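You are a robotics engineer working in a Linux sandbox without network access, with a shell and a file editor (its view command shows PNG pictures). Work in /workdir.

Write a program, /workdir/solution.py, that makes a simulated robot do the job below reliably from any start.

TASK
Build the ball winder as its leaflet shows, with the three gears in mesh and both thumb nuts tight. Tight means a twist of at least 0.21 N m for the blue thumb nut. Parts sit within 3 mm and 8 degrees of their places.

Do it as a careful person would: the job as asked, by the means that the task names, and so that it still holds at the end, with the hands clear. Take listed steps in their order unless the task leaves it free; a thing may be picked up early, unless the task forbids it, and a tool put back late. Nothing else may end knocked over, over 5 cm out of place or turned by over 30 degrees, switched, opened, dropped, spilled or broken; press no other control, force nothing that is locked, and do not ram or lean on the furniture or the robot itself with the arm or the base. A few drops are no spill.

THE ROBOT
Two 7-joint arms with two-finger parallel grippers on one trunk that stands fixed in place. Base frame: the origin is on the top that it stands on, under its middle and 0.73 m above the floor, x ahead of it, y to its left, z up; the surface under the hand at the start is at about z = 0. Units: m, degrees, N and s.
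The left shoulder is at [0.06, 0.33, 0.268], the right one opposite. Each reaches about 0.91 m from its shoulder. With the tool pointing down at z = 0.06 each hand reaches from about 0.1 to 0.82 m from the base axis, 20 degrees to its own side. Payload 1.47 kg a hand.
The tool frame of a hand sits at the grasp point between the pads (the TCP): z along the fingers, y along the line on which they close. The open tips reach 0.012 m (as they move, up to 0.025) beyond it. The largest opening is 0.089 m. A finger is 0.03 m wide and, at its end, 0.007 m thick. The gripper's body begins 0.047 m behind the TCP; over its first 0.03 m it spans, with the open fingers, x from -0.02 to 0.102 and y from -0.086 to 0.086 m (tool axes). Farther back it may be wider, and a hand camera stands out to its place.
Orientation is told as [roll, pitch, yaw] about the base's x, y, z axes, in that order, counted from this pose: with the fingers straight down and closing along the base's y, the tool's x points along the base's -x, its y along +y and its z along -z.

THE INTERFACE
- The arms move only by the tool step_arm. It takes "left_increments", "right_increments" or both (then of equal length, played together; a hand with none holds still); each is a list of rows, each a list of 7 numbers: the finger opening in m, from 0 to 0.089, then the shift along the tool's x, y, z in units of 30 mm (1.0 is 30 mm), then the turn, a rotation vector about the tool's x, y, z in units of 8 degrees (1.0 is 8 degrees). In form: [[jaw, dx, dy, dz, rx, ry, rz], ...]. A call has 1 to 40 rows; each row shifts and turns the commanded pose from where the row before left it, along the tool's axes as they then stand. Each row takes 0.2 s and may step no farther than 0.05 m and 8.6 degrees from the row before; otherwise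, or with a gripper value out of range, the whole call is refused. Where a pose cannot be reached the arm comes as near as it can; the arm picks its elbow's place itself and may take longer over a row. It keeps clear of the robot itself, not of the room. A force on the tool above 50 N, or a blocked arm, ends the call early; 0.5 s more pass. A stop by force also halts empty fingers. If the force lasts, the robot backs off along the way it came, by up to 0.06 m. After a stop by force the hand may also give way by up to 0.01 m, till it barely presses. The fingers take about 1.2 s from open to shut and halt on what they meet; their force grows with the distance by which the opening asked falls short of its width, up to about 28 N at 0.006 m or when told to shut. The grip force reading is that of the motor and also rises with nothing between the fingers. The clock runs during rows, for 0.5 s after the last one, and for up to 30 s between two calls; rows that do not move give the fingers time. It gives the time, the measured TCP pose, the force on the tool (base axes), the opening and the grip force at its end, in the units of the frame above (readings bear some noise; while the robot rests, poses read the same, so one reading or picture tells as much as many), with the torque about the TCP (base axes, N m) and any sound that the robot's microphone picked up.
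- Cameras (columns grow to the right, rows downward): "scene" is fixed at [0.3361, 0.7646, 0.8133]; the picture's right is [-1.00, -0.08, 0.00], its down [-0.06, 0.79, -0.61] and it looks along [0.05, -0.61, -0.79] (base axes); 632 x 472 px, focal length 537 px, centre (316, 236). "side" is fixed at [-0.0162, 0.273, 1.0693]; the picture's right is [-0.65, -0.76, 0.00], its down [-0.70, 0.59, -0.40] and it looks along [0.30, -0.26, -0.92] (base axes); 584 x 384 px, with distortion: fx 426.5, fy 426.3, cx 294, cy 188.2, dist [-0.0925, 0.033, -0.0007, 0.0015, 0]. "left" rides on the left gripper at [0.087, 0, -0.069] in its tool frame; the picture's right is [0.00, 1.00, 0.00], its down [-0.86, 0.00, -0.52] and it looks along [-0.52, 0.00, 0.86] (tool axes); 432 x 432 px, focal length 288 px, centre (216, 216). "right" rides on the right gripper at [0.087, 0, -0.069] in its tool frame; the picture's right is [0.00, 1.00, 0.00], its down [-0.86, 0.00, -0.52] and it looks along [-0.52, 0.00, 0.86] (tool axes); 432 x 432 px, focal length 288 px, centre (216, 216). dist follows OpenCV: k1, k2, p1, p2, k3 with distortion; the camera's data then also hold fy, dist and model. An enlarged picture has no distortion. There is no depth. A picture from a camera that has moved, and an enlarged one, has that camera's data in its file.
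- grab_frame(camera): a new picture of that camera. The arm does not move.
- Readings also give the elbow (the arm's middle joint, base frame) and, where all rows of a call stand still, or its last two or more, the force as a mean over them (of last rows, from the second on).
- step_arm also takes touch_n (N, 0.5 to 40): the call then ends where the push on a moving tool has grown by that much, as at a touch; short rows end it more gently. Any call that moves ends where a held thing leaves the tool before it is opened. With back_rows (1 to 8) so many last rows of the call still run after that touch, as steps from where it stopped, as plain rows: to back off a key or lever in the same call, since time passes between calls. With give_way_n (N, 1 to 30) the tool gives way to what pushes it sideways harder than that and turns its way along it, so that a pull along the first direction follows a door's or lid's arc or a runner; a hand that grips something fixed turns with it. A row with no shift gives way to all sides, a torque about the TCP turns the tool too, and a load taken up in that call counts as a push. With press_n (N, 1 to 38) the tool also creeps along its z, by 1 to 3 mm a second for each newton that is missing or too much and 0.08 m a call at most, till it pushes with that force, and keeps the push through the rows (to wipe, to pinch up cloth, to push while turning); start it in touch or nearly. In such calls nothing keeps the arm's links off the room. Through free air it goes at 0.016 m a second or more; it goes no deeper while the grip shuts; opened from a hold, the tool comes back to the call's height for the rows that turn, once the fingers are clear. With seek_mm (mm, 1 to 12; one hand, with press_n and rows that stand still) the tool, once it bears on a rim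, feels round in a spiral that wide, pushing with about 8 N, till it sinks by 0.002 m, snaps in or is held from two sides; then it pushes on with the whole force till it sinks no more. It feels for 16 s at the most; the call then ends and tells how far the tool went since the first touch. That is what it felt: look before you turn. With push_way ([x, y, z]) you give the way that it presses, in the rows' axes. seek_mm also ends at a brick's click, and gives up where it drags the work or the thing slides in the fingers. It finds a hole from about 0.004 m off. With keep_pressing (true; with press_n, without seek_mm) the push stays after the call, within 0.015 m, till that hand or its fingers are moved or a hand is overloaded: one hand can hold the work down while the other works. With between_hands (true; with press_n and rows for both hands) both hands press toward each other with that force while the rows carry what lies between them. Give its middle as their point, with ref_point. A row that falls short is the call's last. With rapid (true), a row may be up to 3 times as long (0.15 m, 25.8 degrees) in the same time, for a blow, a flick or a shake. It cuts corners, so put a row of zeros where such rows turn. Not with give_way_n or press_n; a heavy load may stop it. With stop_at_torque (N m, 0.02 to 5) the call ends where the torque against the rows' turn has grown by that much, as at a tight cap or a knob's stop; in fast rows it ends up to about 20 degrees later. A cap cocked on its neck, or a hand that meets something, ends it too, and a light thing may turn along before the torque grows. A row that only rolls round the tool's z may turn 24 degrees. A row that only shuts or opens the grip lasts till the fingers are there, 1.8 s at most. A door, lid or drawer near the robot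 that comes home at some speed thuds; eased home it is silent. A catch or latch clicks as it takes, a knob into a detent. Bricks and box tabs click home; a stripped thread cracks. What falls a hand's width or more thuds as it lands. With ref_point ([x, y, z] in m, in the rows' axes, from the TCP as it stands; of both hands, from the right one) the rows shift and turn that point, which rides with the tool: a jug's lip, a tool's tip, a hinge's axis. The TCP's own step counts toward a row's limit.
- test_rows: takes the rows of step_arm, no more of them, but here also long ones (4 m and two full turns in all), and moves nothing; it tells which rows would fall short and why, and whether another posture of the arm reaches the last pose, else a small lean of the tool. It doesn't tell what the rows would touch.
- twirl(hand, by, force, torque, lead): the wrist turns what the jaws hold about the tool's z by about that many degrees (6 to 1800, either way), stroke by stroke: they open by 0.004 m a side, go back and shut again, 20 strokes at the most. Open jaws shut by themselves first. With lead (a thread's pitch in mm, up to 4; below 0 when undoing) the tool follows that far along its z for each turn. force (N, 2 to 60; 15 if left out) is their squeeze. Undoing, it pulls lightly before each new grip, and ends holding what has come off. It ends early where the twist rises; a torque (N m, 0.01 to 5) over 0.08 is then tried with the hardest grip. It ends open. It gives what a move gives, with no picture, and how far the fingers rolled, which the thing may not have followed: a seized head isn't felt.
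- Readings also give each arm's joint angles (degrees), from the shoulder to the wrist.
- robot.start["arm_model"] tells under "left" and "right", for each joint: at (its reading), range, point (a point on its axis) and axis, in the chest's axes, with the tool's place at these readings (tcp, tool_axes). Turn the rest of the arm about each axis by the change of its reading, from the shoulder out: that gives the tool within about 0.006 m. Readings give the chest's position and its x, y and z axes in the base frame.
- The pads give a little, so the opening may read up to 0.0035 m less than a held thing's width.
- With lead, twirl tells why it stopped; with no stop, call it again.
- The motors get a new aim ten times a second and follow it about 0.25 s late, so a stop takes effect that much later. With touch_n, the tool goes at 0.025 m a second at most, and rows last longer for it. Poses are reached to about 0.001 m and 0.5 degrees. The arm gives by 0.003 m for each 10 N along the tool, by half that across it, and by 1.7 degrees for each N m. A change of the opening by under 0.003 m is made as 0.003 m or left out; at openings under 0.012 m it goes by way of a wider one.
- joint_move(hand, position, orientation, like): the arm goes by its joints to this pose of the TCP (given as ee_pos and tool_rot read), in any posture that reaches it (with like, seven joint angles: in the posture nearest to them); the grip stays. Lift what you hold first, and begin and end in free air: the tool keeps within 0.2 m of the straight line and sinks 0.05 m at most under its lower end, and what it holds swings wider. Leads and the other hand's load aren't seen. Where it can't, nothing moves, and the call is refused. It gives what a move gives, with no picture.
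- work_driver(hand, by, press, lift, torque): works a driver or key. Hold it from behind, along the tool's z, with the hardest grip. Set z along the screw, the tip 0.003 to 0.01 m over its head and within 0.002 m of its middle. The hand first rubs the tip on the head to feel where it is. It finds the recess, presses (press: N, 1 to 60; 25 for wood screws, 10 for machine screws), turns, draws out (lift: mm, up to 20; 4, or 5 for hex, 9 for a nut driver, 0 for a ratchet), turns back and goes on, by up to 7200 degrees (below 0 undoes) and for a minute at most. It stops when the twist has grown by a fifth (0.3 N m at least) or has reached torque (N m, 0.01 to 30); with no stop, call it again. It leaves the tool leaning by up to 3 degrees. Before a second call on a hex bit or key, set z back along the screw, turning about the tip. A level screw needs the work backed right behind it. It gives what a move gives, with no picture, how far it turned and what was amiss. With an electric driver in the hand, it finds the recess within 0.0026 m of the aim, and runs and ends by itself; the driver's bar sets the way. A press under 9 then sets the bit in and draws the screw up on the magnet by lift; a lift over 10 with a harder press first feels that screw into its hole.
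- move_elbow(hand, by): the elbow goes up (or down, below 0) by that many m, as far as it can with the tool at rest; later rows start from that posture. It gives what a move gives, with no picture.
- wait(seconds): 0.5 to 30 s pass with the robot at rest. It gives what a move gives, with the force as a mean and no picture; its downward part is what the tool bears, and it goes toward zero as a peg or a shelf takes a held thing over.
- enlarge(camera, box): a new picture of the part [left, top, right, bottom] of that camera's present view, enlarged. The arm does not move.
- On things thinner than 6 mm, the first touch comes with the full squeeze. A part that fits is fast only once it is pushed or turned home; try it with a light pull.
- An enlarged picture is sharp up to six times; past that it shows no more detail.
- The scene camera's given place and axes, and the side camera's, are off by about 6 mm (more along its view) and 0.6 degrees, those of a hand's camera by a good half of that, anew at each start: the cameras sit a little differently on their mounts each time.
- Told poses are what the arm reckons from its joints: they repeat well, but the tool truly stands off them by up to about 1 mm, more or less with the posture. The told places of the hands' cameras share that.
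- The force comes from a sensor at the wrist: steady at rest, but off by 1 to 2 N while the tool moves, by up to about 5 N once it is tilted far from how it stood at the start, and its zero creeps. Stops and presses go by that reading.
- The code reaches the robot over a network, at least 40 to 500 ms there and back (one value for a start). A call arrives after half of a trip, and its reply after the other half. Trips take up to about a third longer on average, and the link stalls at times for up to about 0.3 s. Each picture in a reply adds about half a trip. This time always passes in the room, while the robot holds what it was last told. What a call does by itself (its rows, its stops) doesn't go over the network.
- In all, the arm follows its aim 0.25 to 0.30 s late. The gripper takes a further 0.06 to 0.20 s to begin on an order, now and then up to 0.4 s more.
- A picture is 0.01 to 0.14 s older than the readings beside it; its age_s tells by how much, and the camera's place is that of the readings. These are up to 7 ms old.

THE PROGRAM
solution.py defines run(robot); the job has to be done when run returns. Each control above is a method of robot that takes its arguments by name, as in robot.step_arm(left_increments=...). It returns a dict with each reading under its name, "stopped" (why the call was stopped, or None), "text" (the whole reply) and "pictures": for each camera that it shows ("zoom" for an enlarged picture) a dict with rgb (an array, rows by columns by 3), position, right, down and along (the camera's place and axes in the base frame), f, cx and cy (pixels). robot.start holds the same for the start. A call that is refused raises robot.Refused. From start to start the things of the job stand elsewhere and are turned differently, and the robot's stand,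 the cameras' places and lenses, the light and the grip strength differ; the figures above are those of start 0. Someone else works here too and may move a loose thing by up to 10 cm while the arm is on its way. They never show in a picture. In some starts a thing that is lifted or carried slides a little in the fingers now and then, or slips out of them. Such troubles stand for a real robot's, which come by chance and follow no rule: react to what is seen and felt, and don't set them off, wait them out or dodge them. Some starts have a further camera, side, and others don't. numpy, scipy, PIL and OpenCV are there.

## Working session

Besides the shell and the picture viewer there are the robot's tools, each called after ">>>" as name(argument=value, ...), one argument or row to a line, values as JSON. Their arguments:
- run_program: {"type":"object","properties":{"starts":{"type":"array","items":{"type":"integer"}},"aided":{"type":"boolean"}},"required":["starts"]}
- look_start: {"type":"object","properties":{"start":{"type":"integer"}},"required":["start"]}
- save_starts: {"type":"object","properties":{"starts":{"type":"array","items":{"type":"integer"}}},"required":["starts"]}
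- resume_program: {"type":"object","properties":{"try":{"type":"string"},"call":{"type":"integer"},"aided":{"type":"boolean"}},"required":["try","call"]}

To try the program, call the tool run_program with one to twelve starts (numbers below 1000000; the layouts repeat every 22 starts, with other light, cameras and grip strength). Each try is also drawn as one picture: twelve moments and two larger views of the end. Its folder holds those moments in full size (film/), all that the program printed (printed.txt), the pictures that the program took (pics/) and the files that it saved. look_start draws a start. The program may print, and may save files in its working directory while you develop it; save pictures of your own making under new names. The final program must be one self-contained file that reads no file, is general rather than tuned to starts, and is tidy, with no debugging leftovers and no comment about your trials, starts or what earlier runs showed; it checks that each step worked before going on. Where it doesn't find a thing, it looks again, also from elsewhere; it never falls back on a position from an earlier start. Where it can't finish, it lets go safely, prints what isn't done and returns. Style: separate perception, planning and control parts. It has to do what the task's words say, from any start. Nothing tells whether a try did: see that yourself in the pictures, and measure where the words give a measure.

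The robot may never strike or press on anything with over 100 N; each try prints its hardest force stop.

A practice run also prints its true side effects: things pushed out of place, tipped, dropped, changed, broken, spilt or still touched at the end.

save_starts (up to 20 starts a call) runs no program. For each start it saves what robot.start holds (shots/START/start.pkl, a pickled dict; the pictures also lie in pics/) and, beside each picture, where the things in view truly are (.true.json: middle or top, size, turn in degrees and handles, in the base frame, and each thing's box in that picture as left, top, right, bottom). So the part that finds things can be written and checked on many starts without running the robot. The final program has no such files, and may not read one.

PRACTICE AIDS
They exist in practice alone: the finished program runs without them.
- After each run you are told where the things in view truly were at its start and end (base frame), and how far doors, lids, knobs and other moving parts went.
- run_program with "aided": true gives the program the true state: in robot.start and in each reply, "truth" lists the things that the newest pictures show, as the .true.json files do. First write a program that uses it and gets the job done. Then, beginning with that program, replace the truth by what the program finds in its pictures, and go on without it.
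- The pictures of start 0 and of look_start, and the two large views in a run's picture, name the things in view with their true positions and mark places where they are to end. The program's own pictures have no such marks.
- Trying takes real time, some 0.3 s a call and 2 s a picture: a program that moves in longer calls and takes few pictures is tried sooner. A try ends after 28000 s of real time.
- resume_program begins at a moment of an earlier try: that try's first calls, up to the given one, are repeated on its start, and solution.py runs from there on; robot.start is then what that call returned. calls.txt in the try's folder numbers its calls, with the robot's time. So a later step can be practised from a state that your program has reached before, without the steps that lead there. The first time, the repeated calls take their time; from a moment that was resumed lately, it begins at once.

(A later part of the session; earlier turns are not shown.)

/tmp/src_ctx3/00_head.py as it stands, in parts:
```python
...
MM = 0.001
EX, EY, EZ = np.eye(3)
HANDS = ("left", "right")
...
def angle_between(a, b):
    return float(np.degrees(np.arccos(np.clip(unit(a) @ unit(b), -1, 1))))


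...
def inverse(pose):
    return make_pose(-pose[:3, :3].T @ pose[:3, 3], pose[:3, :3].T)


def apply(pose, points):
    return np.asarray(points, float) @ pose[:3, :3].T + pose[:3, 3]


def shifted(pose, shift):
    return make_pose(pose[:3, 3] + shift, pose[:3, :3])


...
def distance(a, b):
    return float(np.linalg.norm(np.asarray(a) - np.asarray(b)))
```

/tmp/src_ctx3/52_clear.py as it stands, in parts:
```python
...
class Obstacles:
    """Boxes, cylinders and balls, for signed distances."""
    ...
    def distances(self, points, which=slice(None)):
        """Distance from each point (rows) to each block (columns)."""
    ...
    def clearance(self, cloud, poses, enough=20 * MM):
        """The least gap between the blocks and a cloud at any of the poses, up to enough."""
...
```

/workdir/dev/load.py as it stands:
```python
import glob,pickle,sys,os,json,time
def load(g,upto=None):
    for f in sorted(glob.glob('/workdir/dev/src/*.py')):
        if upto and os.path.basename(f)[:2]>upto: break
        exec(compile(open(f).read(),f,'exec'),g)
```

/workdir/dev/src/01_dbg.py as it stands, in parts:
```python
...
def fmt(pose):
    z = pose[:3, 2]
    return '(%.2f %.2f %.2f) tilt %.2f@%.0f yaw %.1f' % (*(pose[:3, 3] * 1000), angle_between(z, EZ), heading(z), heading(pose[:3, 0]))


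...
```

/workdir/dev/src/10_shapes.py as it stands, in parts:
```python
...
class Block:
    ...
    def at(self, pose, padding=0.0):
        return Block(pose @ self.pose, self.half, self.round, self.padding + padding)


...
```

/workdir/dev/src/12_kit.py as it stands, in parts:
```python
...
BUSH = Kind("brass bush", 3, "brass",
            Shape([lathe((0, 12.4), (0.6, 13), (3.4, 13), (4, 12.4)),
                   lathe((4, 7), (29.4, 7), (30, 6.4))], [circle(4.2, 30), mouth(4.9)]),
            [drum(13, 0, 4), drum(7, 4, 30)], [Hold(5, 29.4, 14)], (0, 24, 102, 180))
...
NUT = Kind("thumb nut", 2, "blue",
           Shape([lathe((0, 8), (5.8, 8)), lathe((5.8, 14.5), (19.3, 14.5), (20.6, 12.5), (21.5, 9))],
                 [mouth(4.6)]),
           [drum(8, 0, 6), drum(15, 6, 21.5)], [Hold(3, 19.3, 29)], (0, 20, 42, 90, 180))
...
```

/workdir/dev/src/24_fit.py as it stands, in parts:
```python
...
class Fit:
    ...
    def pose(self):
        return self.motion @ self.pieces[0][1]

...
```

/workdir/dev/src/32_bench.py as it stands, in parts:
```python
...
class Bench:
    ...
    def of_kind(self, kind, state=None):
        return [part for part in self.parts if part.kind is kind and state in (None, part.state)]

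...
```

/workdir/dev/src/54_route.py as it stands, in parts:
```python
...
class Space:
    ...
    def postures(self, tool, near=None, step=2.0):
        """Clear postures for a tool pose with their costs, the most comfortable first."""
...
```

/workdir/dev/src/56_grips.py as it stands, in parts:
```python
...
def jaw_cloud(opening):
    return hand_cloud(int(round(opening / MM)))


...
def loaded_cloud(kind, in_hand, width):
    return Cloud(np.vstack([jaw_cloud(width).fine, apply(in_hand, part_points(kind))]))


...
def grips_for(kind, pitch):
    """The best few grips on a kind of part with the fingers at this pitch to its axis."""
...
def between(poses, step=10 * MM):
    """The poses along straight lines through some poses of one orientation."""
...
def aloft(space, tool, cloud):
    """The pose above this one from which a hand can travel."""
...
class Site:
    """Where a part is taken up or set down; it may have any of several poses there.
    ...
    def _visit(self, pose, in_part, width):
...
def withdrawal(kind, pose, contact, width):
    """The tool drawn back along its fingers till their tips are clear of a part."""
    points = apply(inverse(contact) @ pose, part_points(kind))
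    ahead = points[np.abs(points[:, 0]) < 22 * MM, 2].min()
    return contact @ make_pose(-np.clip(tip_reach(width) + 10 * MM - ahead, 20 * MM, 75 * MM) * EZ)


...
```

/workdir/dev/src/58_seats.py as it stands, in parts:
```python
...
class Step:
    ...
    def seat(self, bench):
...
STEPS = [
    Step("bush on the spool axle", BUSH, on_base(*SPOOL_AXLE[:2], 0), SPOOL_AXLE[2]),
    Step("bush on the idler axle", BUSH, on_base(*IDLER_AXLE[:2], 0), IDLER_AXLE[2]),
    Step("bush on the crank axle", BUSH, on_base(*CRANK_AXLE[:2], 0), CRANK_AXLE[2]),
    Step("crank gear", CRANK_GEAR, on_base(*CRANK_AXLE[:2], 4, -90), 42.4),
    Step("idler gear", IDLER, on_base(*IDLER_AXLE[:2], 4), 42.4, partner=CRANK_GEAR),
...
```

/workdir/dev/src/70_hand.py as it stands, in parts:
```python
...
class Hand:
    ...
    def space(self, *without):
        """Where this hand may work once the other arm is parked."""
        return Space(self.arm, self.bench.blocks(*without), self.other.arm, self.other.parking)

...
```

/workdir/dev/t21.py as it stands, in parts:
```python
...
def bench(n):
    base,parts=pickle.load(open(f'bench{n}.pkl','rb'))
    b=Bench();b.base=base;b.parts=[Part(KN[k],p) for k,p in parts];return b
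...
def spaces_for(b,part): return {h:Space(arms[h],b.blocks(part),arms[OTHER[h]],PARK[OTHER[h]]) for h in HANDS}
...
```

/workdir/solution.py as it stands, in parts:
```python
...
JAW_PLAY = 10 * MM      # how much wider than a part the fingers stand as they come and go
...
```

```bash
cd /workdir/dev; cat > t31.py <<'E'
from t21 import *
from collections import Counter
def why(space,kind,pose,in_part,width):
    tool=pose@in_part;lean=angle_between(tool[:3,2],-EZ)
    if lean>=MOST_LEAN: return None
    ob=space.obstacles
    for op in (width-MM,width+JAW_PLAY):
        d=ob.distances(apply(tool,jaw_cloud(op).fine));
        if d.min()<0.9*MM: return 'hit%d'%d.min(0).argmin()
    if not len(space.postures(tool,step=5)[0]): return 'posture'
    s=Site(space,kind,[pose],30*MM*EZ,True)
    contact=tool;empty,loaded=jaw_cloud(width+JAW_PLAY),loaded_cloud(kind,inverse(in_part),width)
    withdrawn,lifted=withdrawal(kind,pose,contact,width),shifted(contact,s.lift)
    ew=[contact,withdrawn,aloft(space,withdrawn,empty)];lw=[contact,lifted,aloft(space,lifted,loaded)]
    own=Obstacles([b.at(pose) for b in kind.blocks])
    for i,(th,cl,way) in enumerate(((ob,empty,ew),(own,empty,ew),(ob,jaw_cloud(width),lw[:2]),(ob,loaded,lw[1:]))):
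        if th.clearance(cl,between(way),2*MM)<0.8*MM: return 'way%d'%i
    return 'OK' if s._visit(pose,in_part,width) else 'follow'
def case(n,kind,xy):
    b=bench(n);part=min(b.of_kind(kind),key=lambda p:distance(p.pose[:2,3]*1000,xy))
    for st in STEPS:
        if st.kind is kind: break
        p=[q for q in b.of_kind(st.kind,'loose')][0];p.pose=st.seat(b).poses[0];p.state='fitted'
    sp=spaces_for(b,part);print('==',n,kind.name,fmt(part.pose))
    for pitch in range(-165,181,15):
        if abs(abs(pitch)-part.tilt)<66:
            print(pitch,len(grips_for(kind,pitch)),{h:dict(Counter(w for g in grips_for(kind,pitch) for a in g.azimuths for w in [why(sp[h],kind,part.pose,g.at(a),g.width)] if w)) for h in HANDS})
    return b,part,sp
if __name__=='__main__':
  for c in ((120,BUSH,(428,385)),(109,BUSH,(167,0)),(109,NUT,(152,-357)),(113,NUT,(132,26))): case(*c)
E
python3 t31.py
```

```text
== 120 brass bush (428.23 385.17 12.71) tilt 99.78@93 yaw -90.33
-165 0 {'left': {}, 'right': {}}
-150 0 {'left': {}, 'right': {}}
-135 0 {'left': {}, 'right': {}}
-120 0 {'left': {}, 'right': {}}
-105 0 {'left': {}, 'right': {}}
-90 9 {'left': {'hit1': 79, 'OK': 2}, 'right': {'hit1': 79, 'posture': 2}}
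-75 9 {'left': {'hit1': 81}, 'right': {'hit1': 81}}
-60 9 {'left': {'hit1': 63}, 'right': {'hit1': 63}}
-45 9 {'left': {'hit1': 45}, 'right': {'hit1': 45}}
45 9 {'left': {'hit1': 45}, 'right': {'hit1': 45}}
60 9 {'left': {'hit1': 63}, 'right': {'hit1': 63}}
75 9 {'left': {'hit1': 81}, 'right': {'hit1': 81}}
90 9 {'left': {'hit1': 79, 'OK': 2}, 'right': {'hit1': 79, 'posture': 2}}
105 0 {'left': {}, 'right': {}}
120 0 {'left': {}, 'right': {}}
135 0 {'left': {}, 'right': {}}
150 0 {'left': {}, 'right': {}}
165 0 {'left': {}, 'right': {}}
== 109 brass bush (167.43 -0.24 12.24) tilt 100.53@178 yaw 0.12
-165 0 {'left': {}, 'right': {}}
-150 0 {'left': {}, 'right': {}}
-135 0 {'left': {}, 'right': {}}
-120 0 {'left': {}, 'right': {}}
-105 0 {'left': {}, 'right': {}}
-90 9 {'left': {'hit48': 29, 'hit1': 52}, 'right': {'hit48': 29, 'hit1': 52}}
-75 9 {'left': {'hit48': 45, 'hit1': 36}, 'right': {'hit48': 45, 'hit1': 36}}
-60 9 {'left': {'hit48': 63}, 'right': {'hit48': 63}}
-45 9 {'left': {'hit48': 45}, 'right': {'hit48': 45}}
45 9 {'left': {'hit48': 45}, 'right': {'hit48': 45}}
60 9 {'left': {'hit48': 63}, 'right': {'hit48': 63}}
75 9 {'left': {'hit1': 18, 'hit48': 63}, 'right': {'hit1': 18, 'hit48': 63}}
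90 9 {'left': {'hit1': 36, 'hit48': 45}, 'right': {'hit1': 36, 'hit48': 45}}
105 0 {'left': {}, 'right': {}}
120 0 {'left': {}, 'right': {}}
135 0 {'left': {}, 'right': {}}
150 0 {'left': {}, 'right': {}}
165 0 {'left': {}, 'right': {}}
== 109 thumb nut (152.24 -356.91 13.72) tilt 88.20@3 yaw 1.27
-150 7 {'left': {'hit79': 21}, 'right': {'hit81': 21}}
-135 7 {'left': {'hit79': 49}, 'right': {'hit81': 49}}
-120 8 {'left': {'hit79': 64, 'hit1': 8}, 'right': {'hit81': 64, 'hit1': 8}}
-105 9 {'left': {'hit79': 67, 'hit1': 14}, 'right': {'hit81': 67, 'hit1': 14}}
-90 9 {'left': {'hit79': 63, 'hit1': 18}, 'right': {'hit81': 63, 'hit1': 18}}
-75 9 {'left': {'hit79': 45, 'hit1': 31, 'hit0': 5}, 'right': {'hit81': 45, 'hit1': 31, 'hit0': 5}}
-60 8 {'left': {'hit0': 25, 'hit1': 42, 'hit39': 5}, 'right': {'hit0': 25, 'hit1': 42, 'hit39': 5}}
-45 7 {'left': {'hit47': 1, 'hit1': 31, 'hit0': 17}, 'right': {'hit47': 1, 'hit1': 31, 'hit0': 17}}
-30 7 {'left': {'hit46': 1, 'hit1': 19, 'hit0': 14, 'hit42': 1}, 'right': {'hit46': 1, 'hit1': 19, 'hit0': 14, 'hit42': 1}}
30 7 {'left': {'hit1': 35}, 'right': {'hit1': 35}}
45 7 {'left': {'hit0': 21, 'hit1': 28}, 'right': {'hit0': 21, 'hit1': 28}}
60 8 {'left': {'hit0': 25, 'hit1': 42, 'hit39': 5}, 'right': {'hit0': 25, 'hit1': 42, 'hit39': 5}}
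75 9 {'left': {'hit1': 38, 'hit39': 35, 'hit0': 8}, 'right': {'hit1': 38, 'hit39': 35, 'hit0': 8}}
90 9 {'left': {'hit1': 34, 'hit79': 45, 'hit0': 2}, 'right': {'hit1': 34, 'hit81': 45, 'hit0': 2}}
105 9 {'left': {'hit79': 63, 'hit1': 18}, 'right': {'hit81': 63, 'hit1': 18}}
120 8 {'left': {'hit79': 64, 'hit1': 8}, 'right': {'hit81': 64, 'hit1': 8}}
135 7 {'left': {'hit79': 49}, 'right': {'hit81': 49}}
150 7 {'left': {'hit79': 21}, 'right': {'hit81': 21}}
== 113 thumb nut (131.92 26.51 7.38) tilt 43.21@179 yaw -179.99
-105 9 {'left': {'hit1': 27}, 'right': {'hit1': 27}}
-90 9 {'left': {'hit0': 38, 'hit1': 12, 'hit5': 13}, 'right': {'hit0': 38, 'hit1': 12, 'hit5': 13}}
-75 9 {'left': {'hit13': 20, 'hit5': 34, 'hit0': 24, 'OK': 1, 'hit1': 2}, 'right': {'hit13': 20, 'hit5': 34, 'hit0': 24, 'OK': 1, 'hit1': 2}}
-60 8 {'left': {'OK': 38, 'hit1': 17, 'hit0': 8, 'hit48': 24, 'posture': 1}, 'right': {'OK': 38, 'hit1': 17, 'hit0': 8, 'hit48': 24, 'posture': 1}}
-45 7 {'left': {'hit48': 86, 'hit1': 5}, 'right': {'hit48': 86, 'hit1': 5}}
-30 7 {'left': {'hit48': 119}, 'right': {'hit48': 119}}
-15 2 {'left': {'hit48': 48}, 'right': {'hit48': 48}}
0 3 {'left': {'hit48': 72}, 'right': {'hit48': 72}}
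15 2 {'left': {'hit48': 48}, 'right': {'hit48': 48}}
30 7 {'left': {'hit48': 119}, 'right': {'hit48': 119}}
45 7 {'left': {'hit48': 91}, 'right': {'hit48': 91}}
60 8 {'left': {'hit48': 87, 'hit1': 1}, 'right': {'hit48': 87, 'hit1': 1}}
75 9 {'left': {'hit48': 19, 'hit1': 39, 'hit0': 20, 'OK': 3}, 'right': {'hit48': 19, 'hit1': 39, 'hit0': 20, 'OK': 3}}
90 9 {'left': {'hit1': 50, 'hit0': 12, 'OK': 1}, 'right': {'hit1': 50, 'hit0': 12, 'OK': 1}}
105 9 {'left': {'hit5': 22, 'hit1': 4, 'hit0': 1}, 'right': {'hit5': 22, 'hit1': 4, 'hit0': 1}}
```

```bash
cd /workdir/dev; ls -la . src; wc -l src/*; cat build.py
```

```text
.:
total 12316
drwxr-xr-x 3 agent agent     4096 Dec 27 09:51 .
drwxr-xr-x 8 agent agent     4096 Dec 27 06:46 ..
-rw-r--r-- 1 agent agent     4193 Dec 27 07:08 ba.py
-rw-r--r-- 1 agent agent     3579 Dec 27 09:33 bench109.pkl
-rw-r--r-- 1 agent agent     3579 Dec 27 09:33 bench112.pkl
-rw-r--r-- 1 agent agent     3579 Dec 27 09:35 bench113.pkl
-rw-r--r-- 1 agent agent     3579 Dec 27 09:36 bench115.pkl
-rw-r--r-- 1 agent agent     3579 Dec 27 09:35 bench119.pkl
-rw-r--r-- 1 agent agent     3579 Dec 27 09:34 bench120.pkl
-rw-r--r-- 1 agent agent     3579 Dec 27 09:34 bench121.pkl
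-rw-r--r-- 1 agent agent     3579 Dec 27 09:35 bench123.pkl
-rw-r--r-- 1 agent agent     3579 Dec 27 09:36 bench126.pkl
-rw-r--r-- 1 agent agent     3579 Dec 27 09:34 bench129.pkl
-rw-r--r-- 1 agent agent     3579 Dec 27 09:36 bench130.pkl
-rw-r--r-- 1 agent agent     3579 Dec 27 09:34 bench131.pkl
-rw-r--r-- 1 agent agent      424 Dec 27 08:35 build.py
-rw-r--r-- 1 agent agent     8005 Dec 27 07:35 cal.pkl
-rw-r--r-- 1 agent agent 12341609 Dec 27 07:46 col.pkl
-rw-r--r-- 1 agent agent     2738 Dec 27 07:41 dbg.py
-rw-r--r-- 1 agent agent      341 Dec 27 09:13 ed.py
-rw-r--r-- 1 agent agent     1047 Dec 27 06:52 gv.py
-rw-r--r-- 1 agent agent     1089 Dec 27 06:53 kin_test.py
-rw-r--r-- 1 agent agent     1985 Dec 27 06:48 lib0.py
-rw-r--r-- 1 agent agent      221 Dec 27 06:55 load.py
-rw-r--r-- 1 agent agent      702 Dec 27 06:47 m.py
-rw-r--r-- 1 agent agent      639 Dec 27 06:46 mont.py
-rw-r--r-- 1 agent agent      619 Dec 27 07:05 mount0.pkl
-rw-r--r-- 1 agent agent      653 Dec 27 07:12 mount1.pkl
-rw-r--r-- 1 agent agent      177 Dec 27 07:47 par.sh
-rw-r--r-- 1 agent agent     3288 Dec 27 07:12 parts_fn.py
-rw-r--r-- 1 agent agent      760 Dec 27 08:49 rp.py
-rw-r--r-- 1 agent agent     1647 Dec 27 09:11 rv.py
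drwxr-xr-x 2 agent agent     4096 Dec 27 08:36 src
-rw-r--r-- 1 agent agent      579 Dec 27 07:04 t1.py
-rw-r--r-- 1 agent agent     2668 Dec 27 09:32 t10.py
-rw-r--r-- 1 agent agent      469 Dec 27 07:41 t11.py
-rw-r--r-- 1 agent agent      714 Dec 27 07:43 t12.py
-rw-r--r-- 1 agent agent     1261 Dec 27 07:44 t13.py
-rw-r--r-- 1 agent agent     1684 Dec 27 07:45 t14.py
-rw-r--r-- 1 agent agent     1002 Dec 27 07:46 t15.py
-rw-r--r-- 1 agent agent     1225 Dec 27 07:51 t16.py
-rw-r--r-- 1 agent agent     1038 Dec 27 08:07 t17.py
-rw-r--r-- 1 agent agent      529 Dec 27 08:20 t18.py
-rw-r--r-- 1 agent agent      973 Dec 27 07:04 t2.py
-rw-r--r-- 1 agent agent      433 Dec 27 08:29 t20.py
-rw-r--r-- 1 agent agent     1837 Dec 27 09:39 t21.py
-rw-r--r-- 1 agent agent      545 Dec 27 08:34 t22.py
-rw-r--r-- 1 agent agent      470 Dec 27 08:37 t23.py
-rw-r--r-- 1 agent agent      670 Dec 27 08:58 t24.py
-rw-r--r-- 1 agent agent      262 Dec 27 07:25 t3.py
-rw-r--r-- 1 agent agent     1152 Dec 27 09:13 t30.py
-rw-r--r-- 1 agent agent     1803 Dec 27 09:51 t31.py
-rw-r--r-- 1 agent agent     2215 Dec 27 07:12 t4.py
-rw-r--r-- 1 agent agent     1093 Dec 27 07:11 t5.py
-rw-r--r-- 1 agent agent     1380 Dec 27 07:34 t6.py
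-rw-r--r-- 1 agent agent     1688 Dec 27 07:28 t7.py
-rw-r--r-- 1 agent agent     1605 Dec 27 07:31 t8.py
-rw-r--r-- 1 agent agent     1306 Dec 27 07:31 t9.py
-rw-r--r-- 1 agent agent      556 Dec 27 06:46 tab.py
-rw-r--r-- 1 agent agent     3737 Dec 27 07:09 x_c2.py
-rw-r--r-- 1 agent agent     4112 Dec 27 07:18 x_c3.py
-rw-r--r-- 1 agent agent     3808 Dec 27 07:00 x_collect.py
-rw-r--r-- 1 agent agent     1524 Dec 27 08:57 x_m.py

src:
total 148
drwxr-xr-x 2 agent agent  4096 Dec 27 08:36 .
drwxr-xr-x 3 agent agent  4096 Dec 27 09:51 ..
-rw-r--r-- 1 agent agent  2520 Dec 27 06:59 00_head.py
-rw-r--r-- 1 agent agent  2578 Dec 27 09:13 01_dbg.py
-rw-r--r-- 1 agent agent  6412 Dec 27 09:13 10_shapes.py
-rw-r--r-- 1 agent agent 10167 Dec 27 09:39 12_kit.py
-rw-r--r-- 1 agent agent 12273 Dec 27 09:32 20_view.py
-rw-r--r-- 1 agent agent  6164 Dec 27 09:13 24_fit.py
-rw-r--r-- 1 agent agent 11285 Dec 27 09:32 30_find.py
-rw-r--r-- 1 agent agent  4376 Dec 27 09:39 32_bench.py
-rw-r--r-- 1 agent agent  5887 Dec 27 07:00 50_arm.py
-rw-r--r-- 1 agent agent  4984 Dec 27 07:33 52_clear.py
-rw-r--r-- 1 agent agent  7565 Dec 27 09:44 54_route.py
-rw-r--r-- 1 agent agent 14163 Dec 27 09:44 56_grips.py
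-rw-r--r-- 1 agent agent  3019 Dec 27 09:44 58_seats.py
-rw-r--r-- 1 agent agent 10682 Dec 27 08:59 70_hand.py
-rw-r--r-- 1 agent agent  8033 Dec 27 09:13 72_look.py
-rw-r--r-- 1 agent agent  4021 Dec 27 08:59 74_handle.py
-rw-r--r-- 1 agent agent  2965 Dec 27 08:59 80_job.py
    94 src/00_head.py
    52 src/01_dbg.py
   147 src/10_shapes.py
   184 src/12_kit.py
   267 src/20_view.py
   117 src/24_fit.py
   218 src/30_find.py
   103 src/32_bench.py
   115 src/50_arm.py
   116 src/52_clear.py
   158 src/54_route.py
   302 src/56_grips.py
    60 src/58_seats.py
   253 src/70_hand.py
   156 src/72_look.py
    90 src/74_handle.py
    76 src/80_job.py
  2508 total
import glob,sys,os,re
final='--final' in sys.argv
files=[f for f in sorted(glob.glob('/workdir/dev/src/*.py')) if not (final and 'dbg' in f)]
s=''.join(open(f).read() for f in files)
if final: s=''.join(l for l in s.splitlines(True) if not l.rstrip().endswith('#DBG'))
for extra in sys.argv[1:]:
    if extra!='--final': s+='\n\n'+open(extra).read()
compile(s,'solution.py','exec')
open('/workdir/solution.py','w').write(s)
```

```bash
cd /workdir/dev/src; cat 00_head.py 01_dbg.py 10_shapes.py 12_kit.py
```

```text
"""Build the ball winder from its kit with the two-arm robot.

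The file is laid out in five parts:

  KIT         the shapes of the parts and where they sit on the base
  PERCEPTION  finding and measuring things in the hand cameras' pictures
  PLANNING    arm kinematics, clearances, choice of grips and viewpoints
  CONTROL     moving the hands, gripping, setting in, screwing
  JOB         the leaflet's steps, each one checked before the next

Lengths are in metres and angles in degrees.  A pose is a 4 x 4 matrix in the
robot's base frame unless its name says otherwise.
"""
import functools
import itertools
from dataclasses import dataclass, field

import cv2
import numpy as np
from scipy.spatial import ConvexHull
from scipy.spatial.transform import Rotation

MM = 0.001
EX, EY, EZ = np.eye(3)
HANDS = ("left", "right")


def unit(v):
    v = np.asarray(v, float)
    return v / np.maximum(np.linalg.norm(v, axis=-1, keepdims=True), 1e-12)


def rotation(rotvec):
    """Rotation matrix of a rotation vector in radians."""
    return cv2.Rodrigues(np.asarray(rotvec, float))[0]


def rotvec(matrix):
    return Rotation.from_matrix(matrix).as_rotvec()


def turn(axis, degrees):
    return rotation(unit(axis) * np.radians(degrees))


def swing(a, b):
    """The shortest rotation that takes direction a to direction b."""
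    axis = np.cross(unit(a), unit(b))
    if np.linalg.norm(axis) < 1e-9:
        axis = np.cross(a, EX if abs(unit(a)[0]) < 0.9 else EY)
    return turn(axis, angle_between(a, b))


def angle_between(a, b):
    return float(np.degrees(np.arccos(np.clip(unit(a) @ unit(b), -1, 1))))


def heading(v):
    return float(np.degrees(np.arctan2(v[1], v[0])))


def wrap(degrees, period=360.0):
    return (degrees + period / 2) % period - period / 2


def make_pose(position=(0, 0, 0), matrix=np.eye(3)):
    pose = np.eye(4)
    pose[:3, :3], pose[:3, 3] = matrix, position
    return pose


def inverse(pose):
    return make_pose(-pose[:3, :3].T @ pose[:3, 3], pose[:3, :3].T)


def apply(pose, points):
    return np.asarray(points, float) @ pose[:3, :3].T + pose[:3, 3]


def shifted(pose, shift):
    return make_pose(pose[:3, 3] + shift, pose[:3, :3])


def turned(pose, matrix, pivot):
    return make_pose(pivot + matrix @ (pose[:3, 3] - pivot), matrix @ pose[:3, :3])


def spun(pose, degrees):
    """The pose turned about its own z axis."""
    return pose @ make_pose(matrix=turn(EZ, degrees))


def distance(a, b):
    return float(np.linalg.norm(np.asarray(a) - np.asarray(b)))


LOG = []
CALLS = [0]
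VERBOSE = [0]
SHOTS = []


def fmt(pose):
    z = pose[:3, 2]
    return '(%.2f %.2f %.2f) tilt %.2f@%.0f yaw %.1f' % (*(pose[:3, 3] * 1000), angle_between(z, EZ), heading(z), heading(pose[:3, 0]))


def mm(v):
    return '[' + ' '.join('%.2f' % (x * 1000) for x in np.ravel(v)) + ']'


def note(*words):
    with open('notes.txt', 'a') as f:
        print('#%d' % CALLS[0], *words, file=f)


def trace(control, arguments, reply):
    CALLS[0] += 1
    import pickle
    with open('replies.pkl', 'ab') as f:
        pickle.dump((control, arguments, dict(reply, text=reply['text'][-600:], pictures={k: dict(p, rgb=cv2.imencode('.png', p['rgb'])[1]) for k, p in reply.get('pictures', {}).items()})), f)
    if control in ('grab_frame', 'enlarge') or 'left_ee_pos' not in reply:
        return
    h = arguments.get('hand') or ('left' if 'left_increments' in arguments else 'right' if 'right_increments' in arguments else VERBOSE[0] or 'left')
    VERBOSE[0] = h
    with open('trace.txt', 'a') as f:
        opts = {k: v for k, v in arguments.items() if 'increments' not in k and k not in ('like', 'position', 'orientation', 'hand')}
        print('#%d' % CALLS[0], '%.1f' % reply['t'], control, h, len(arguments.get(h + '_increments', [])), opts, mm(reply[h + '_ee_pos']), reply[h + '_tool_rot'], 'F', reply[h + '_contact_force'],
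              'M', reply[h + '_moment'], 'jaw', reply[h + '_opening'], reply[h + '_grip_force'], reply['stopped'], reply.get('sound') or '', file=f)
        if control == 'twirl' or 'seek_mm' in arguments or 'press_n' in arguments or 'heard' in reply['text'] or 'sound' in reply['text']:
            print('   TEXT', ' | '.join(l for l in reply['text'].split('\n') if not l.startswith(('left_', 'right_', 'chest', 't:'))), file=f)


def show(view, items, label, screens=()):
    im = cv2.resize(view.rgb[..., ::-1], None, fx=1.5, fy=1.5, interpolation=cv2.INTER_CUBIC).copy()
    for shape, pose in items:
        e = expected_edges(view, shape, pose, screens_before(view, shape, pose, screens))
        for p, o in zip(e.pixels, e.outline):
            cv2.circle(im, tuple((((p + 0.5) * 1.5 - 0.5) * 16).round().astype(int).tolist()), 12, (255, 0, 255) if o else (255, 80, 0), -1, cv2.LINE_AA, 4)
    cv2.putText(im, '#%d %s' % (CALLS[0], label), (3, 18), 0, 0.6, (0, 255, 255), 1)
    cv2.imwrite('o%04d_%s.jpg' % (CALLS[0], label.split()[0]), im)


def keep_optics(rig):
    import pickle
    pickle.dump({n: (h.optics.mount_error, h.optics.gains, h.optics.base) for n, h in rig.hands.items()}, open('optics.pkl', 'wb'))


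# =============================================================================
# KIT
# =============================================================================

def ring(radius, z, count=48):
    a = np.arange(count) * 2 * np.pi / count
    return np.stack([radius * np.cos(a), radius * np.sin(a), np.full(count, z)], 1)


def lathe(*profile, count=48):
    """Corners of a convex turned solid; the profile is (z, radius) pairs in mm."""
    return np.vstack([ring(r, z, count) for z, r in profile]) * MM


def prism(outline, bottom, top):
    """Corners of an upright convex prism; sizes in mm."""
    return np.array([(x, y, z) for x, y in outline for z in (bottom, top)], float) * MM


def box(xs, ys, zs):
    return prism(list(itertools.product(xs, ys)), *zs)


def circle(radius, z):
    return ring(radius, z) * MM


def mouth(radius):
    """The rim of a bore in a part's underside."""
    return circle(radius, 0)[::-1]


def rectangle(half_x, half_y, z):
    return np.array([(half_x, half_y, z), (-half_x, half_y, z),
                     (-half_x, -half_y, z), (half_x, -half_y, z)]) * MM


class Shape:
    """A union of convex solids, with the rims of its holes drawn on them.

    Each rim is a closed polygon that runs anticlockwise seen from outside.
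    """

    def __init__(self, solids, rims=(), spacing=1.5 * MM):
        self.solids = [np.asarray(s, float) for s in solids]
        hulls = [ConvexHull(s) for s in self.solids]
        planes = [h.equations[np.unique(h.equations.round(5) + 0.0, axis=0, return_index=True)[1]]
                  for h in hulls]
        self.planes = np.vstack(planes)
        self.first_plane = np.cumsum([0] + [len(p) for p in planes[:-1]])
        self.corners = np.vstack(self.solids)
        self.low, self.high = self.corners.min(0), self.corners.max(0)
        self.middle = (self.low + self.high) / 2
        self.reach = np.linalg.norm(self.corners - self.middle, axis=1).max()
        edges = [self._hull_edges(h) for h in hulls] + [self._rim_edges(r) for r in rims]
        self._sample_edges(*(np.concatenate(e) for e in zip(*edges)), spacing)

    @staticmethod
    def _hull_edges(hull):
        face, corner = np.nonzero(hull.neighbors > np.arange(len(hull.neighbors))[:, None])
        left, right = hull.equations[face, :3], hull.equations[hull.neighbors[face, corner], :3]
        start = hull.points[hull.simplices[face, (corner + 1) % 3]]
        end = hull.points[hull.simplices[face, (corner + 2) % 3]]
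        bent = (left * right).sum(1) < 0.9999
        return start[bent], end[bent], left[bent], right[bent]

    @staticmethod
    def _rim_edges(rim):
        normal = np.tile(unit(np.cross(rim[1] - rim[0], rim[2] - rim[1])), (len(rim), 1))
        return rim, np.roll(rim, -1, axis=0), normal, normal

    def _sample_edges(self, start, end, left, right, spacing):
        length = np.linalg.norm(end - start, axis=1)
        count = np.ceil(length / spacing + 0.0137).astype(int)
        edge = np.repeat(np.arange(len(count)), count)
        along = (np.concatenate([np.arange(n) for n in count]) + 0.5) / count[edge]
        points = start[edge] + along[:, None] * (end - start)[edge]
        left, right = left[edge], right[edge]
        bend = (left * right).sum(1)
        is_rim = bend > 0.99999
        buried = np.zeros(len(points), bool)
        for out, into in ((left, right), (right, left)):
            slide = unit(out - into * bend[:, None])
            buried |= self.depth(points + 0.1 * MM * slide - 0.002 * MM * into) > 0
            buried |= self.depth(points - 0.1 * MM * slide + 0.002 * MM * into) > 0
        keep = is_rim | ~buried
        self.points, self.left, self.right = points[keep], left[keep], right[keep]
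        self.tangents = unit(end - start)[edge][keep]
        self.lengths = (length / count)[edge][keep]
        self.sharp = (is_rim | (bend < np.cos(np.radians(25))))[keep]

    def depth(self, points):
        """How far inside the shape each point lies; below zero outside."""
        heights = points @ self.planes[:, :3].T + self.planes[:, 3]
        return -np.maximum.reduceat(heights, self.first_plane, axis=1).min(1)

    def may_hide(self, eye, centre, radius):
        """A quick test of whether the shape can stand between the eye and a ball."""
        shares = np.linspace(0, 1, 40)
        sight = eye + shares[:, None] * (centre - eye)
        return bool((self.depth(sight) > -radius * shares - distance(eye, centre) / 78).any())

    def crossings(self, eye, points, margin):
        """Whether the shape lies before, and whether behind, each point seen from the eye."""
        normals = self.planes[:, :3].T.astype(np.float32)
        room = -(eye @ normals + self.planes[:, 3] - margin).astype(np.float32)
        rate = (points - eye).astype(np.float32) @ normals
        at = room / np.where(np.abs(rate) < 1e-12, 1e-12, rate)
        enter = np.maximum.reduceat(np.where(rate < 0, at, 0), self.first_plane, axis=1)
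        leave = np.minimum.reduceat(np.where(rate < 0, 9, at), self.first_plane, axis=1)
        hit = enter < leave
        return (hit & (enter < 1)).any(1), (hit & (leave > 1)).any(1)

    def visible_edges(self, eye):
        """The edge samples seen from the eye, and for each whether it is on the outline."""
        sight = eye - self.points
        left, right = (self.left * sight).sum(1) > 0, (self.right * sight).sum(1) > 0
        index = np.flatnonzero((left != right) | (left & right & self.sharp))
        before, behind = self.crossings(eye, self.points[index], -0.04 * MM)
        outline = (left != right)[index] & ~behind
        return index[~before], outline[~before]


@dataclass
class Block:
    """A box, or a cylinder about its z axis, that the robot has to keep clear of."""
    pose: np.ndarray
    half: tuple
    round: bool = False
    padding: float = 0.0

    def at(self, pose, padding=0.0):
        return Block(pose @ self.pose, self.half, self.round, self.padding + padding)


def slab(xs, ys, zs):
    """A box between these limits in mm."""
    limits = np.array([xs, ys, zs]) * MM
    return Block(make_pose(limits.mean(1)), tuple(np.ptp(limits, axis=1) / 2))


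def drum(radius, bottom, top, x=0.0, y=0.0):
    """An upright cylinder; sizes in mm."""
    centre = np.array([x, y, (bottom + top) / 2]) * MM
    return Block(make_pose(centre), (radius * MM, radius * MM, (top - bottom) / 2 * MM), True)


def moved(corners, x=0.0, y=0.0, z=0.0):
    return corners + np.array([x, y, z]) * MM


def toothed_disc(teeth):
    """A gear's body: module 4, 12 mm thick, with a tooth on its x axis."""
    pitch = 2.0 * teeth
    flank = [(pitch - 6.5, 2.9), (pitch - 4.45, 2.91), (pitch - 0.4, 2.58), (pitch + 3.3, 0.95)]
    tooth = prism(flank + [(x, -y) for x, y in flank], 0.4, 12)
    return ([lathe((0.4, pitch - 4.45), (12, pitch - 4.45))]
            + [tooth @ turn(EZ, 360 * k / teeth).T for k in range(teeth)])


def annulus(*profile, count=32):
    """A ring with a convex section of (z, radius) pairs in mm, as a chain of convex pieces."""
    section = np.array([(radius, 0, z) for z, radius in profile]) * MM
    return [np.vstack([section @ turn(EZ, 360 * (k + end) / count).T for end in (0, 1)]) for k in range(count)]


def wire_eye(z, radius, wire):
    """An upright ring of round wire."""
    section = [(wire * np.sin(a), radius + wire * np.cos(a)) for a in np.arange(16) * np.pi / 8]
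    return [moved(piece @ turn(EX, 90).T, z=z) for piece in annulus(*section, count=12)]


@dataclass(frozen=True)
class Hold:
    """A stretch of a part's z axis where the fingers may close on it; sizes in mm."""
    bottom: float
    top: float
    width: float
    azimuths: tuple = tuple(range(0, 360, 15))   # of the tool's x axis; the pads close across it
    cost: float = 0.0


@dataclass(eq=False)
class Kind:
    """A sort of part.  Its z axis points up its bore or tenon, from the end that goes on first."""
    name: str
    count: int
    colour: str
    shape: Shape
    blocks: list
    holds: list
    rests: tuple            # tilts of its z axis at which it can come to rest, likeliest first
    period: float = 0.0     # it looks the same after this turn about z; 0 if it is round
    teeth: int = 0
    marker: Shape = None    # the piece of a gear that tells one tooth from the next
    body: Shape = None      # what has the part's colour, if it also has steel pieces
    perches: tuple = (0.0,)     # heights in mm above the ground at which it may be kept

    stands: bool = True     # whether it can safely be stood on the mat

    def __post_init__(self):
        self.body = self.body or self.shape

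    @property
    def lies(self):
        """The tilt at which it lies on its side, if it does."""
        return next((tilt for tilt in self.rests if 80 < tilt < 110 and not self.teeth), None)


SLANT = 25.0
PIN_ON_HEAD = make_pose([0, 0, 56 * MM], turn(EY, SLANT))
PIN_ON_CRANK = make_pose([-41 * MM, 0, 12 * MM])
SQUARE = (0, 90, 180, 270)

BUSH = Kind("brass bush", 3, "brass",
            Shape([lathe((0, 12.4), (0.6, 13), (3.4, 13), (4, 12.4)),
                   lathe((4, 7), (29.4, 7), (30, 6.4))], [circle(4.2, 30), mouth(4.9)]),
            [drum(13, 0, 4), drum(7, 4, 30)], [Hold(5, 29.4, 14)], (0, 24, 102, 180))
CRANK_PIN = moved(lathe((12, 3), (50.8, 3), (52, 1.8)), -41)
CRANK_GEAR = Kind("crank gear", 1, "red",
                  Shape(toothed_disc(28) + [lathe((12, 16), (24.8, 16)), CRANK_PIN], [circle(7.3, 24.8)]),
                  [drum(59.4, 0, 12), drum(16, 12, 25), drum(3, 12, 52, x=-41)],
                  [Hold(12, 24.8, 32)], (0, 8, 160), 360, 28, Shape([CRANK_PIN]))
IDLER = Kind("idler gear", 1, "white",
             Shape(toothed_disc(14) + [lathe((12, 14), (24.8, 14))], [circle(7.3, 24.8)]),
             [drum(31.4, 0, 12), drum(14, 12, 25)], [Hold(12, 24.8, 28)],
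             (0, 15, 180, 90), 360 / 14, 14)
SQUARE_HUB = np.vstack([box((-12, 12), (-12, 12), (12, 26.2)), rectangle(10.5, 10.5, 27.7)])
SPOOL_GEAR = Kind("spool gear", 1, "black",
                  Shape(toothed_disc(12) + [SQUARE_HUB], [circle(7.25, 27.7)]),
                  [drum(27.4, 0, 12), slab((-12, 12), (-12, 12), (12, 28))],
                  [Hold(12, 26.2, 24, SQUARE)], (0, 17, 180, 90), 90, 12, Shape([SQUARE_HUB]))
WASHER = Kind("washer", 2, "steel",
              Shape(annulus((0, 12.4), (0.6, 13), (2.4, 13), (3, 12.4), (3, 5.05), (2.25, 4.3), (0.75, 4.3), (0, 5.05))),
              [drum(13, 0, 3)], [Hold(-3, 3, 26)], (0, 20), perches=(8.0, 0.0))
NUT = Kind("thumb nut", 2, "blue",
           Shape([lathe((0, 8), (5.8, 8)), lathe((5.8, 14.5), (19.3, 14.5), (20.6, 12.5), (21.5, 9))],
                 [mouth(4.6)]),
           [drum(8, 0, 6), drum(15, 6, 21.5)], [Hold(3, 19.3, 29)], (0, 20, 42, 90, 180))
CRANK_GRIP = Kind("crank grip", 1, "brown",
                  Shape([lathe((0, 7.9), (12.5, 7.9)), lathe((12.5, 11), (50, 11), (55, 7))], [mouth(4)]),
                  [drum(8, 0, 12.5), drum(11, 12.5, 55)], [Hold(12.5, 50, 22)], (0, 90))
HEAD_BLOCK = np.vstack([rectangle(18.9, 18.9, 0.3),
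                        apply(PIN_ON_HEAD, rectangle(18.9 / np.cos(np.radians(SLANT)), 18.9, 0))])
HEAD = Kind("spool head", 1, "wood",
            Shape([HEAD_BLOCK, apply(PIN_ON_HEAD, lathe((-1, 4), (56.2, 4), (57.7, 2.5)))]),
            [slab((-19, 19), (-19, 19), (0, 50)), slab((-21, 21), (-19, 19), (-14, 0)).at(PIN_ON_HEAD),
             drum(4, 0, 58).at(PIN_ON_HEAD)],
            [Hold(0, 56, 38, (0, 180)), Hold(0, 47, 38, (90, 270))], (0, 15, 90), 360,
            body=Shape([HEAD_BLOCK]))
DISC = Kind("spool disc", 1, "red",
            Shape([lathe((0, 40), (4.2, 40), count=64), lathe((4.2, 11), (19.6, 11))], [circle(4.25, 19.6)]),
            [drum(40, 0, 4.5), drum(11, 4.5, 20)], [Hold(4.5, 19.6, 22)], (0, 11, 152, 180))
SPOOL = Kind("winding spool", 1, "cream",
             Shape([lathe((0, 16.05), (40.5, 16.05), (71.8, 14.6), (77, 11))], [mouth(5)]),
             [drum(16, 0, 77)], [Hold(0, 44, 32)], (0, 90, 180))
GUIDE_FOOT = box((-7.7, 7.7), (-5.5, 5.5), (15, 44.3))
GUIDE = Kind("yarn guide", 1, "black",
             Shape([box((-6, 6), (-4, 4), (0, 15)), GUIDE_FOOT, lathe((44.3, 2), (120, 2), count=24)]
                   + wire_eye(128, 8, 1.3)),
             [slab((-14, 14), (-12, 12), (0, 15)), slab((-8, 8), (-6, 6), (15, 45)),
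              drum(2, 45, 120), slab((-10, 10), (-2, 2), (118, 138))],
             [Hold(15, 44, 16, (90, 270)), Hold(15, 44, 11, (0, 180), 0.5)], (0, 92), 180, 
             body=Shape([GUIDE_FOOT]), perches=(2.0, 0.0), stands=False)
POST_BODY = [lathe((15, 8), (18.3, 8), (22.9, 5.7)), lathe((22.9, 5.7), (35, 5.7)),
             lathe((35, 5.7), (39, 8), (49, 8), (51, 6))]
POST = Kind("tension post", 2, "green", Shape([lathe((0, 3.2), (0.8, 4), (15, 4))] + POST_BODY),
            [drum(4, 0, 15), drum(8, 15, 51)], [Hold(36, 49, 16)], (0, 90, 180),
            body=Shape(POST_BODY), stands=False)
STAND = Kind("wooden stand", 2, "wood",
             Shape([box((-11.7, 11.7), (-11.7, 11.7), (0, 16.8))], [circle(4.6, 16.8)]),
             [slab((-12, 12), (-12, 12), (0, 17))], [], (0,), 90)
KINDS = (CRANK_GEAR, DISC, IDLER, SPOOL_GEAR, WASHER, NUT, BUSH, HEAD, SPOOL, CRANK_GRIP, POST, STAND, GUIDE)

# The base's frame: the middle of the board's top, y along the board toward the crank.
CRANK_AXLE, IDLER_AXLE, SPOOL_AXLE = (10.05, 71.85, 46.4), (10.05, -12.9, 46.4), (10.05, -65.7, 29.2)
AXLES = (CRANK_AXLE, IDLER_AXLE, SPOOL_AXLE)    # x, y and height in mm
POST_HOLES, GUIDE_HOLE = ((-52, -40), (-52, -82)), (-46, -126)
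CLEATS = ([((70.5 * side, 78.4 * side), (-87.2, 87.2), (-20, -12.8)) for side in (1, -1)]
          + [((-42.1, 42.1), (145.5 * side, 153.4 * side), (-20, -12.8)) for side in (1, -1)])
BASE_SHAPE = Shape(
    [box((-69.9, 69.9), (-144.9, 144.9), (-19.5, 0))] + [box(*cleat) for cleat in CLEATS]
    + [moved(lathe((0, 3.95), (top - 1, 3.95), (top, 2.95)), x, y) for x, y, top in AXLES],
    [moved(circle(4.4, 0), *hole) for hole in POST_HOLES] + [moved(rectangle(4.4, 6.4, 0), *GUIDE_HOLE)],
    spacing=3 * MM)
BASE_BLOCKS = ([slab((-70, 70), (-145, 145), (-20, 0))] + [slab(*cleat) for cleat in CLEATS]
               + [drum(4, 0, top, x, y) for x, y, top in AXLES])
TABLE_LEVEL, MAT_LEVEL, BOARD_LEVEL = 0.0, 9.3 * MM, 29.2 * MM

# How widely each material's tint scatters, and its colours from shade to full light.
MATERIALS = {
    "mat": (0.018, (54, 80, 74), (85, 127, 120), (110, 162, 154)),
    "table": (0.016, (110, 90, 60), (209, 184, 139), (248, 232, 182), (255, 255, 212)),
    "board": (0.016, (177, 152, 106), (236, 217, 161), (255, 255, 205)),
    "wood": (0.035, (78, 58, 30), (135, 101, 56), (215, 168, 104)),
    "cream": (0.022, (81, 78, 60), (200, 188, 154), (250, 244, 206), (255, 255, 252)),
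    "white": (0.022, (70, 71, 60), (180, 176, 158), (246, 246, 230), (255, 255, 255)),
    "steel": (0.025, (120, 116, 108), (190, 190, 184), (255, 255, 255)),
    "black": (0.04, (15, 16, 14), (46, 46, 42), (84, 83, 78)),
    "brown": (0.04, (36, 27, 18), (70, 51, 34), (132, 96, 71)),
    "red": (0.035, (90, 48, 24), (158, 94, 59), (207, 135, 95)),
    "brass": (0.07, (58, 42, 3), (123, 90, 21), (240, 215, 120)),
    "green": (0.055, (30, 56, 37), (59, 95, 63), (108, 155, 112)),
    "blue": (0.04, (24, 42, 53), (62, 97, 129), (103, 136, 168)),
}
GLOSSY = ("brass", "green", "blue", "black")
BACKDROPS = (("mat",), ("table",), ("mat", "table", "board"))

# What stands round the base, in the base's frame.
LEAFLET_SHAPE = Shape([np.array([(x, y, z) for y in (-211, 211)
                                 for x, z in ((220, -20), (373, 245), (420, -20))]) * MM], spacing=50 * MM)
GROUND_BLOCKS = [slab((-160, 425), (-430, 430), (-60, -19.9)), slab((-1000, 1000), (-1000, 1000), (-200, -29.2))]
ROOM_BLOCKS = [slab((425, 1000), (-1000, 1000), (-200, 2000)),
               slab((-1000, 1000), (-1500, -610), (-200, 2000)),
               Block(make_pose([0.383, 0, 0.0625], turn(EY, 30)), (0.1, 0.212, 0.156))]
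MAT_AREA = ((-0.16, 0.425), (-0.43, 0.43))
BOARD_AREA = ((-0.07, 0.07), (-0.145, 0.145))
BENCH_AREA = ((-0.33, 0.42), (-0.6, 0.66))


def beyond(area, base, points):
    """How far each point lies outside a rectangle of the base's frame; below zero inside."""
    local = apply(inverse(base), points)[..., :2]
    return np.max(np.abs(local - np.mean(area, 1)) - np.ptp(area, 1) / 2, -1)


def ground_level(base, points):
    return np.select([beyond(BOARD_AREA, base, points) < 0, beyond(MAT_AREA, base, points) < 0],
                     [BOARD_LEVEL, MAT_LEVEL], TABLE_LEVEL)
```

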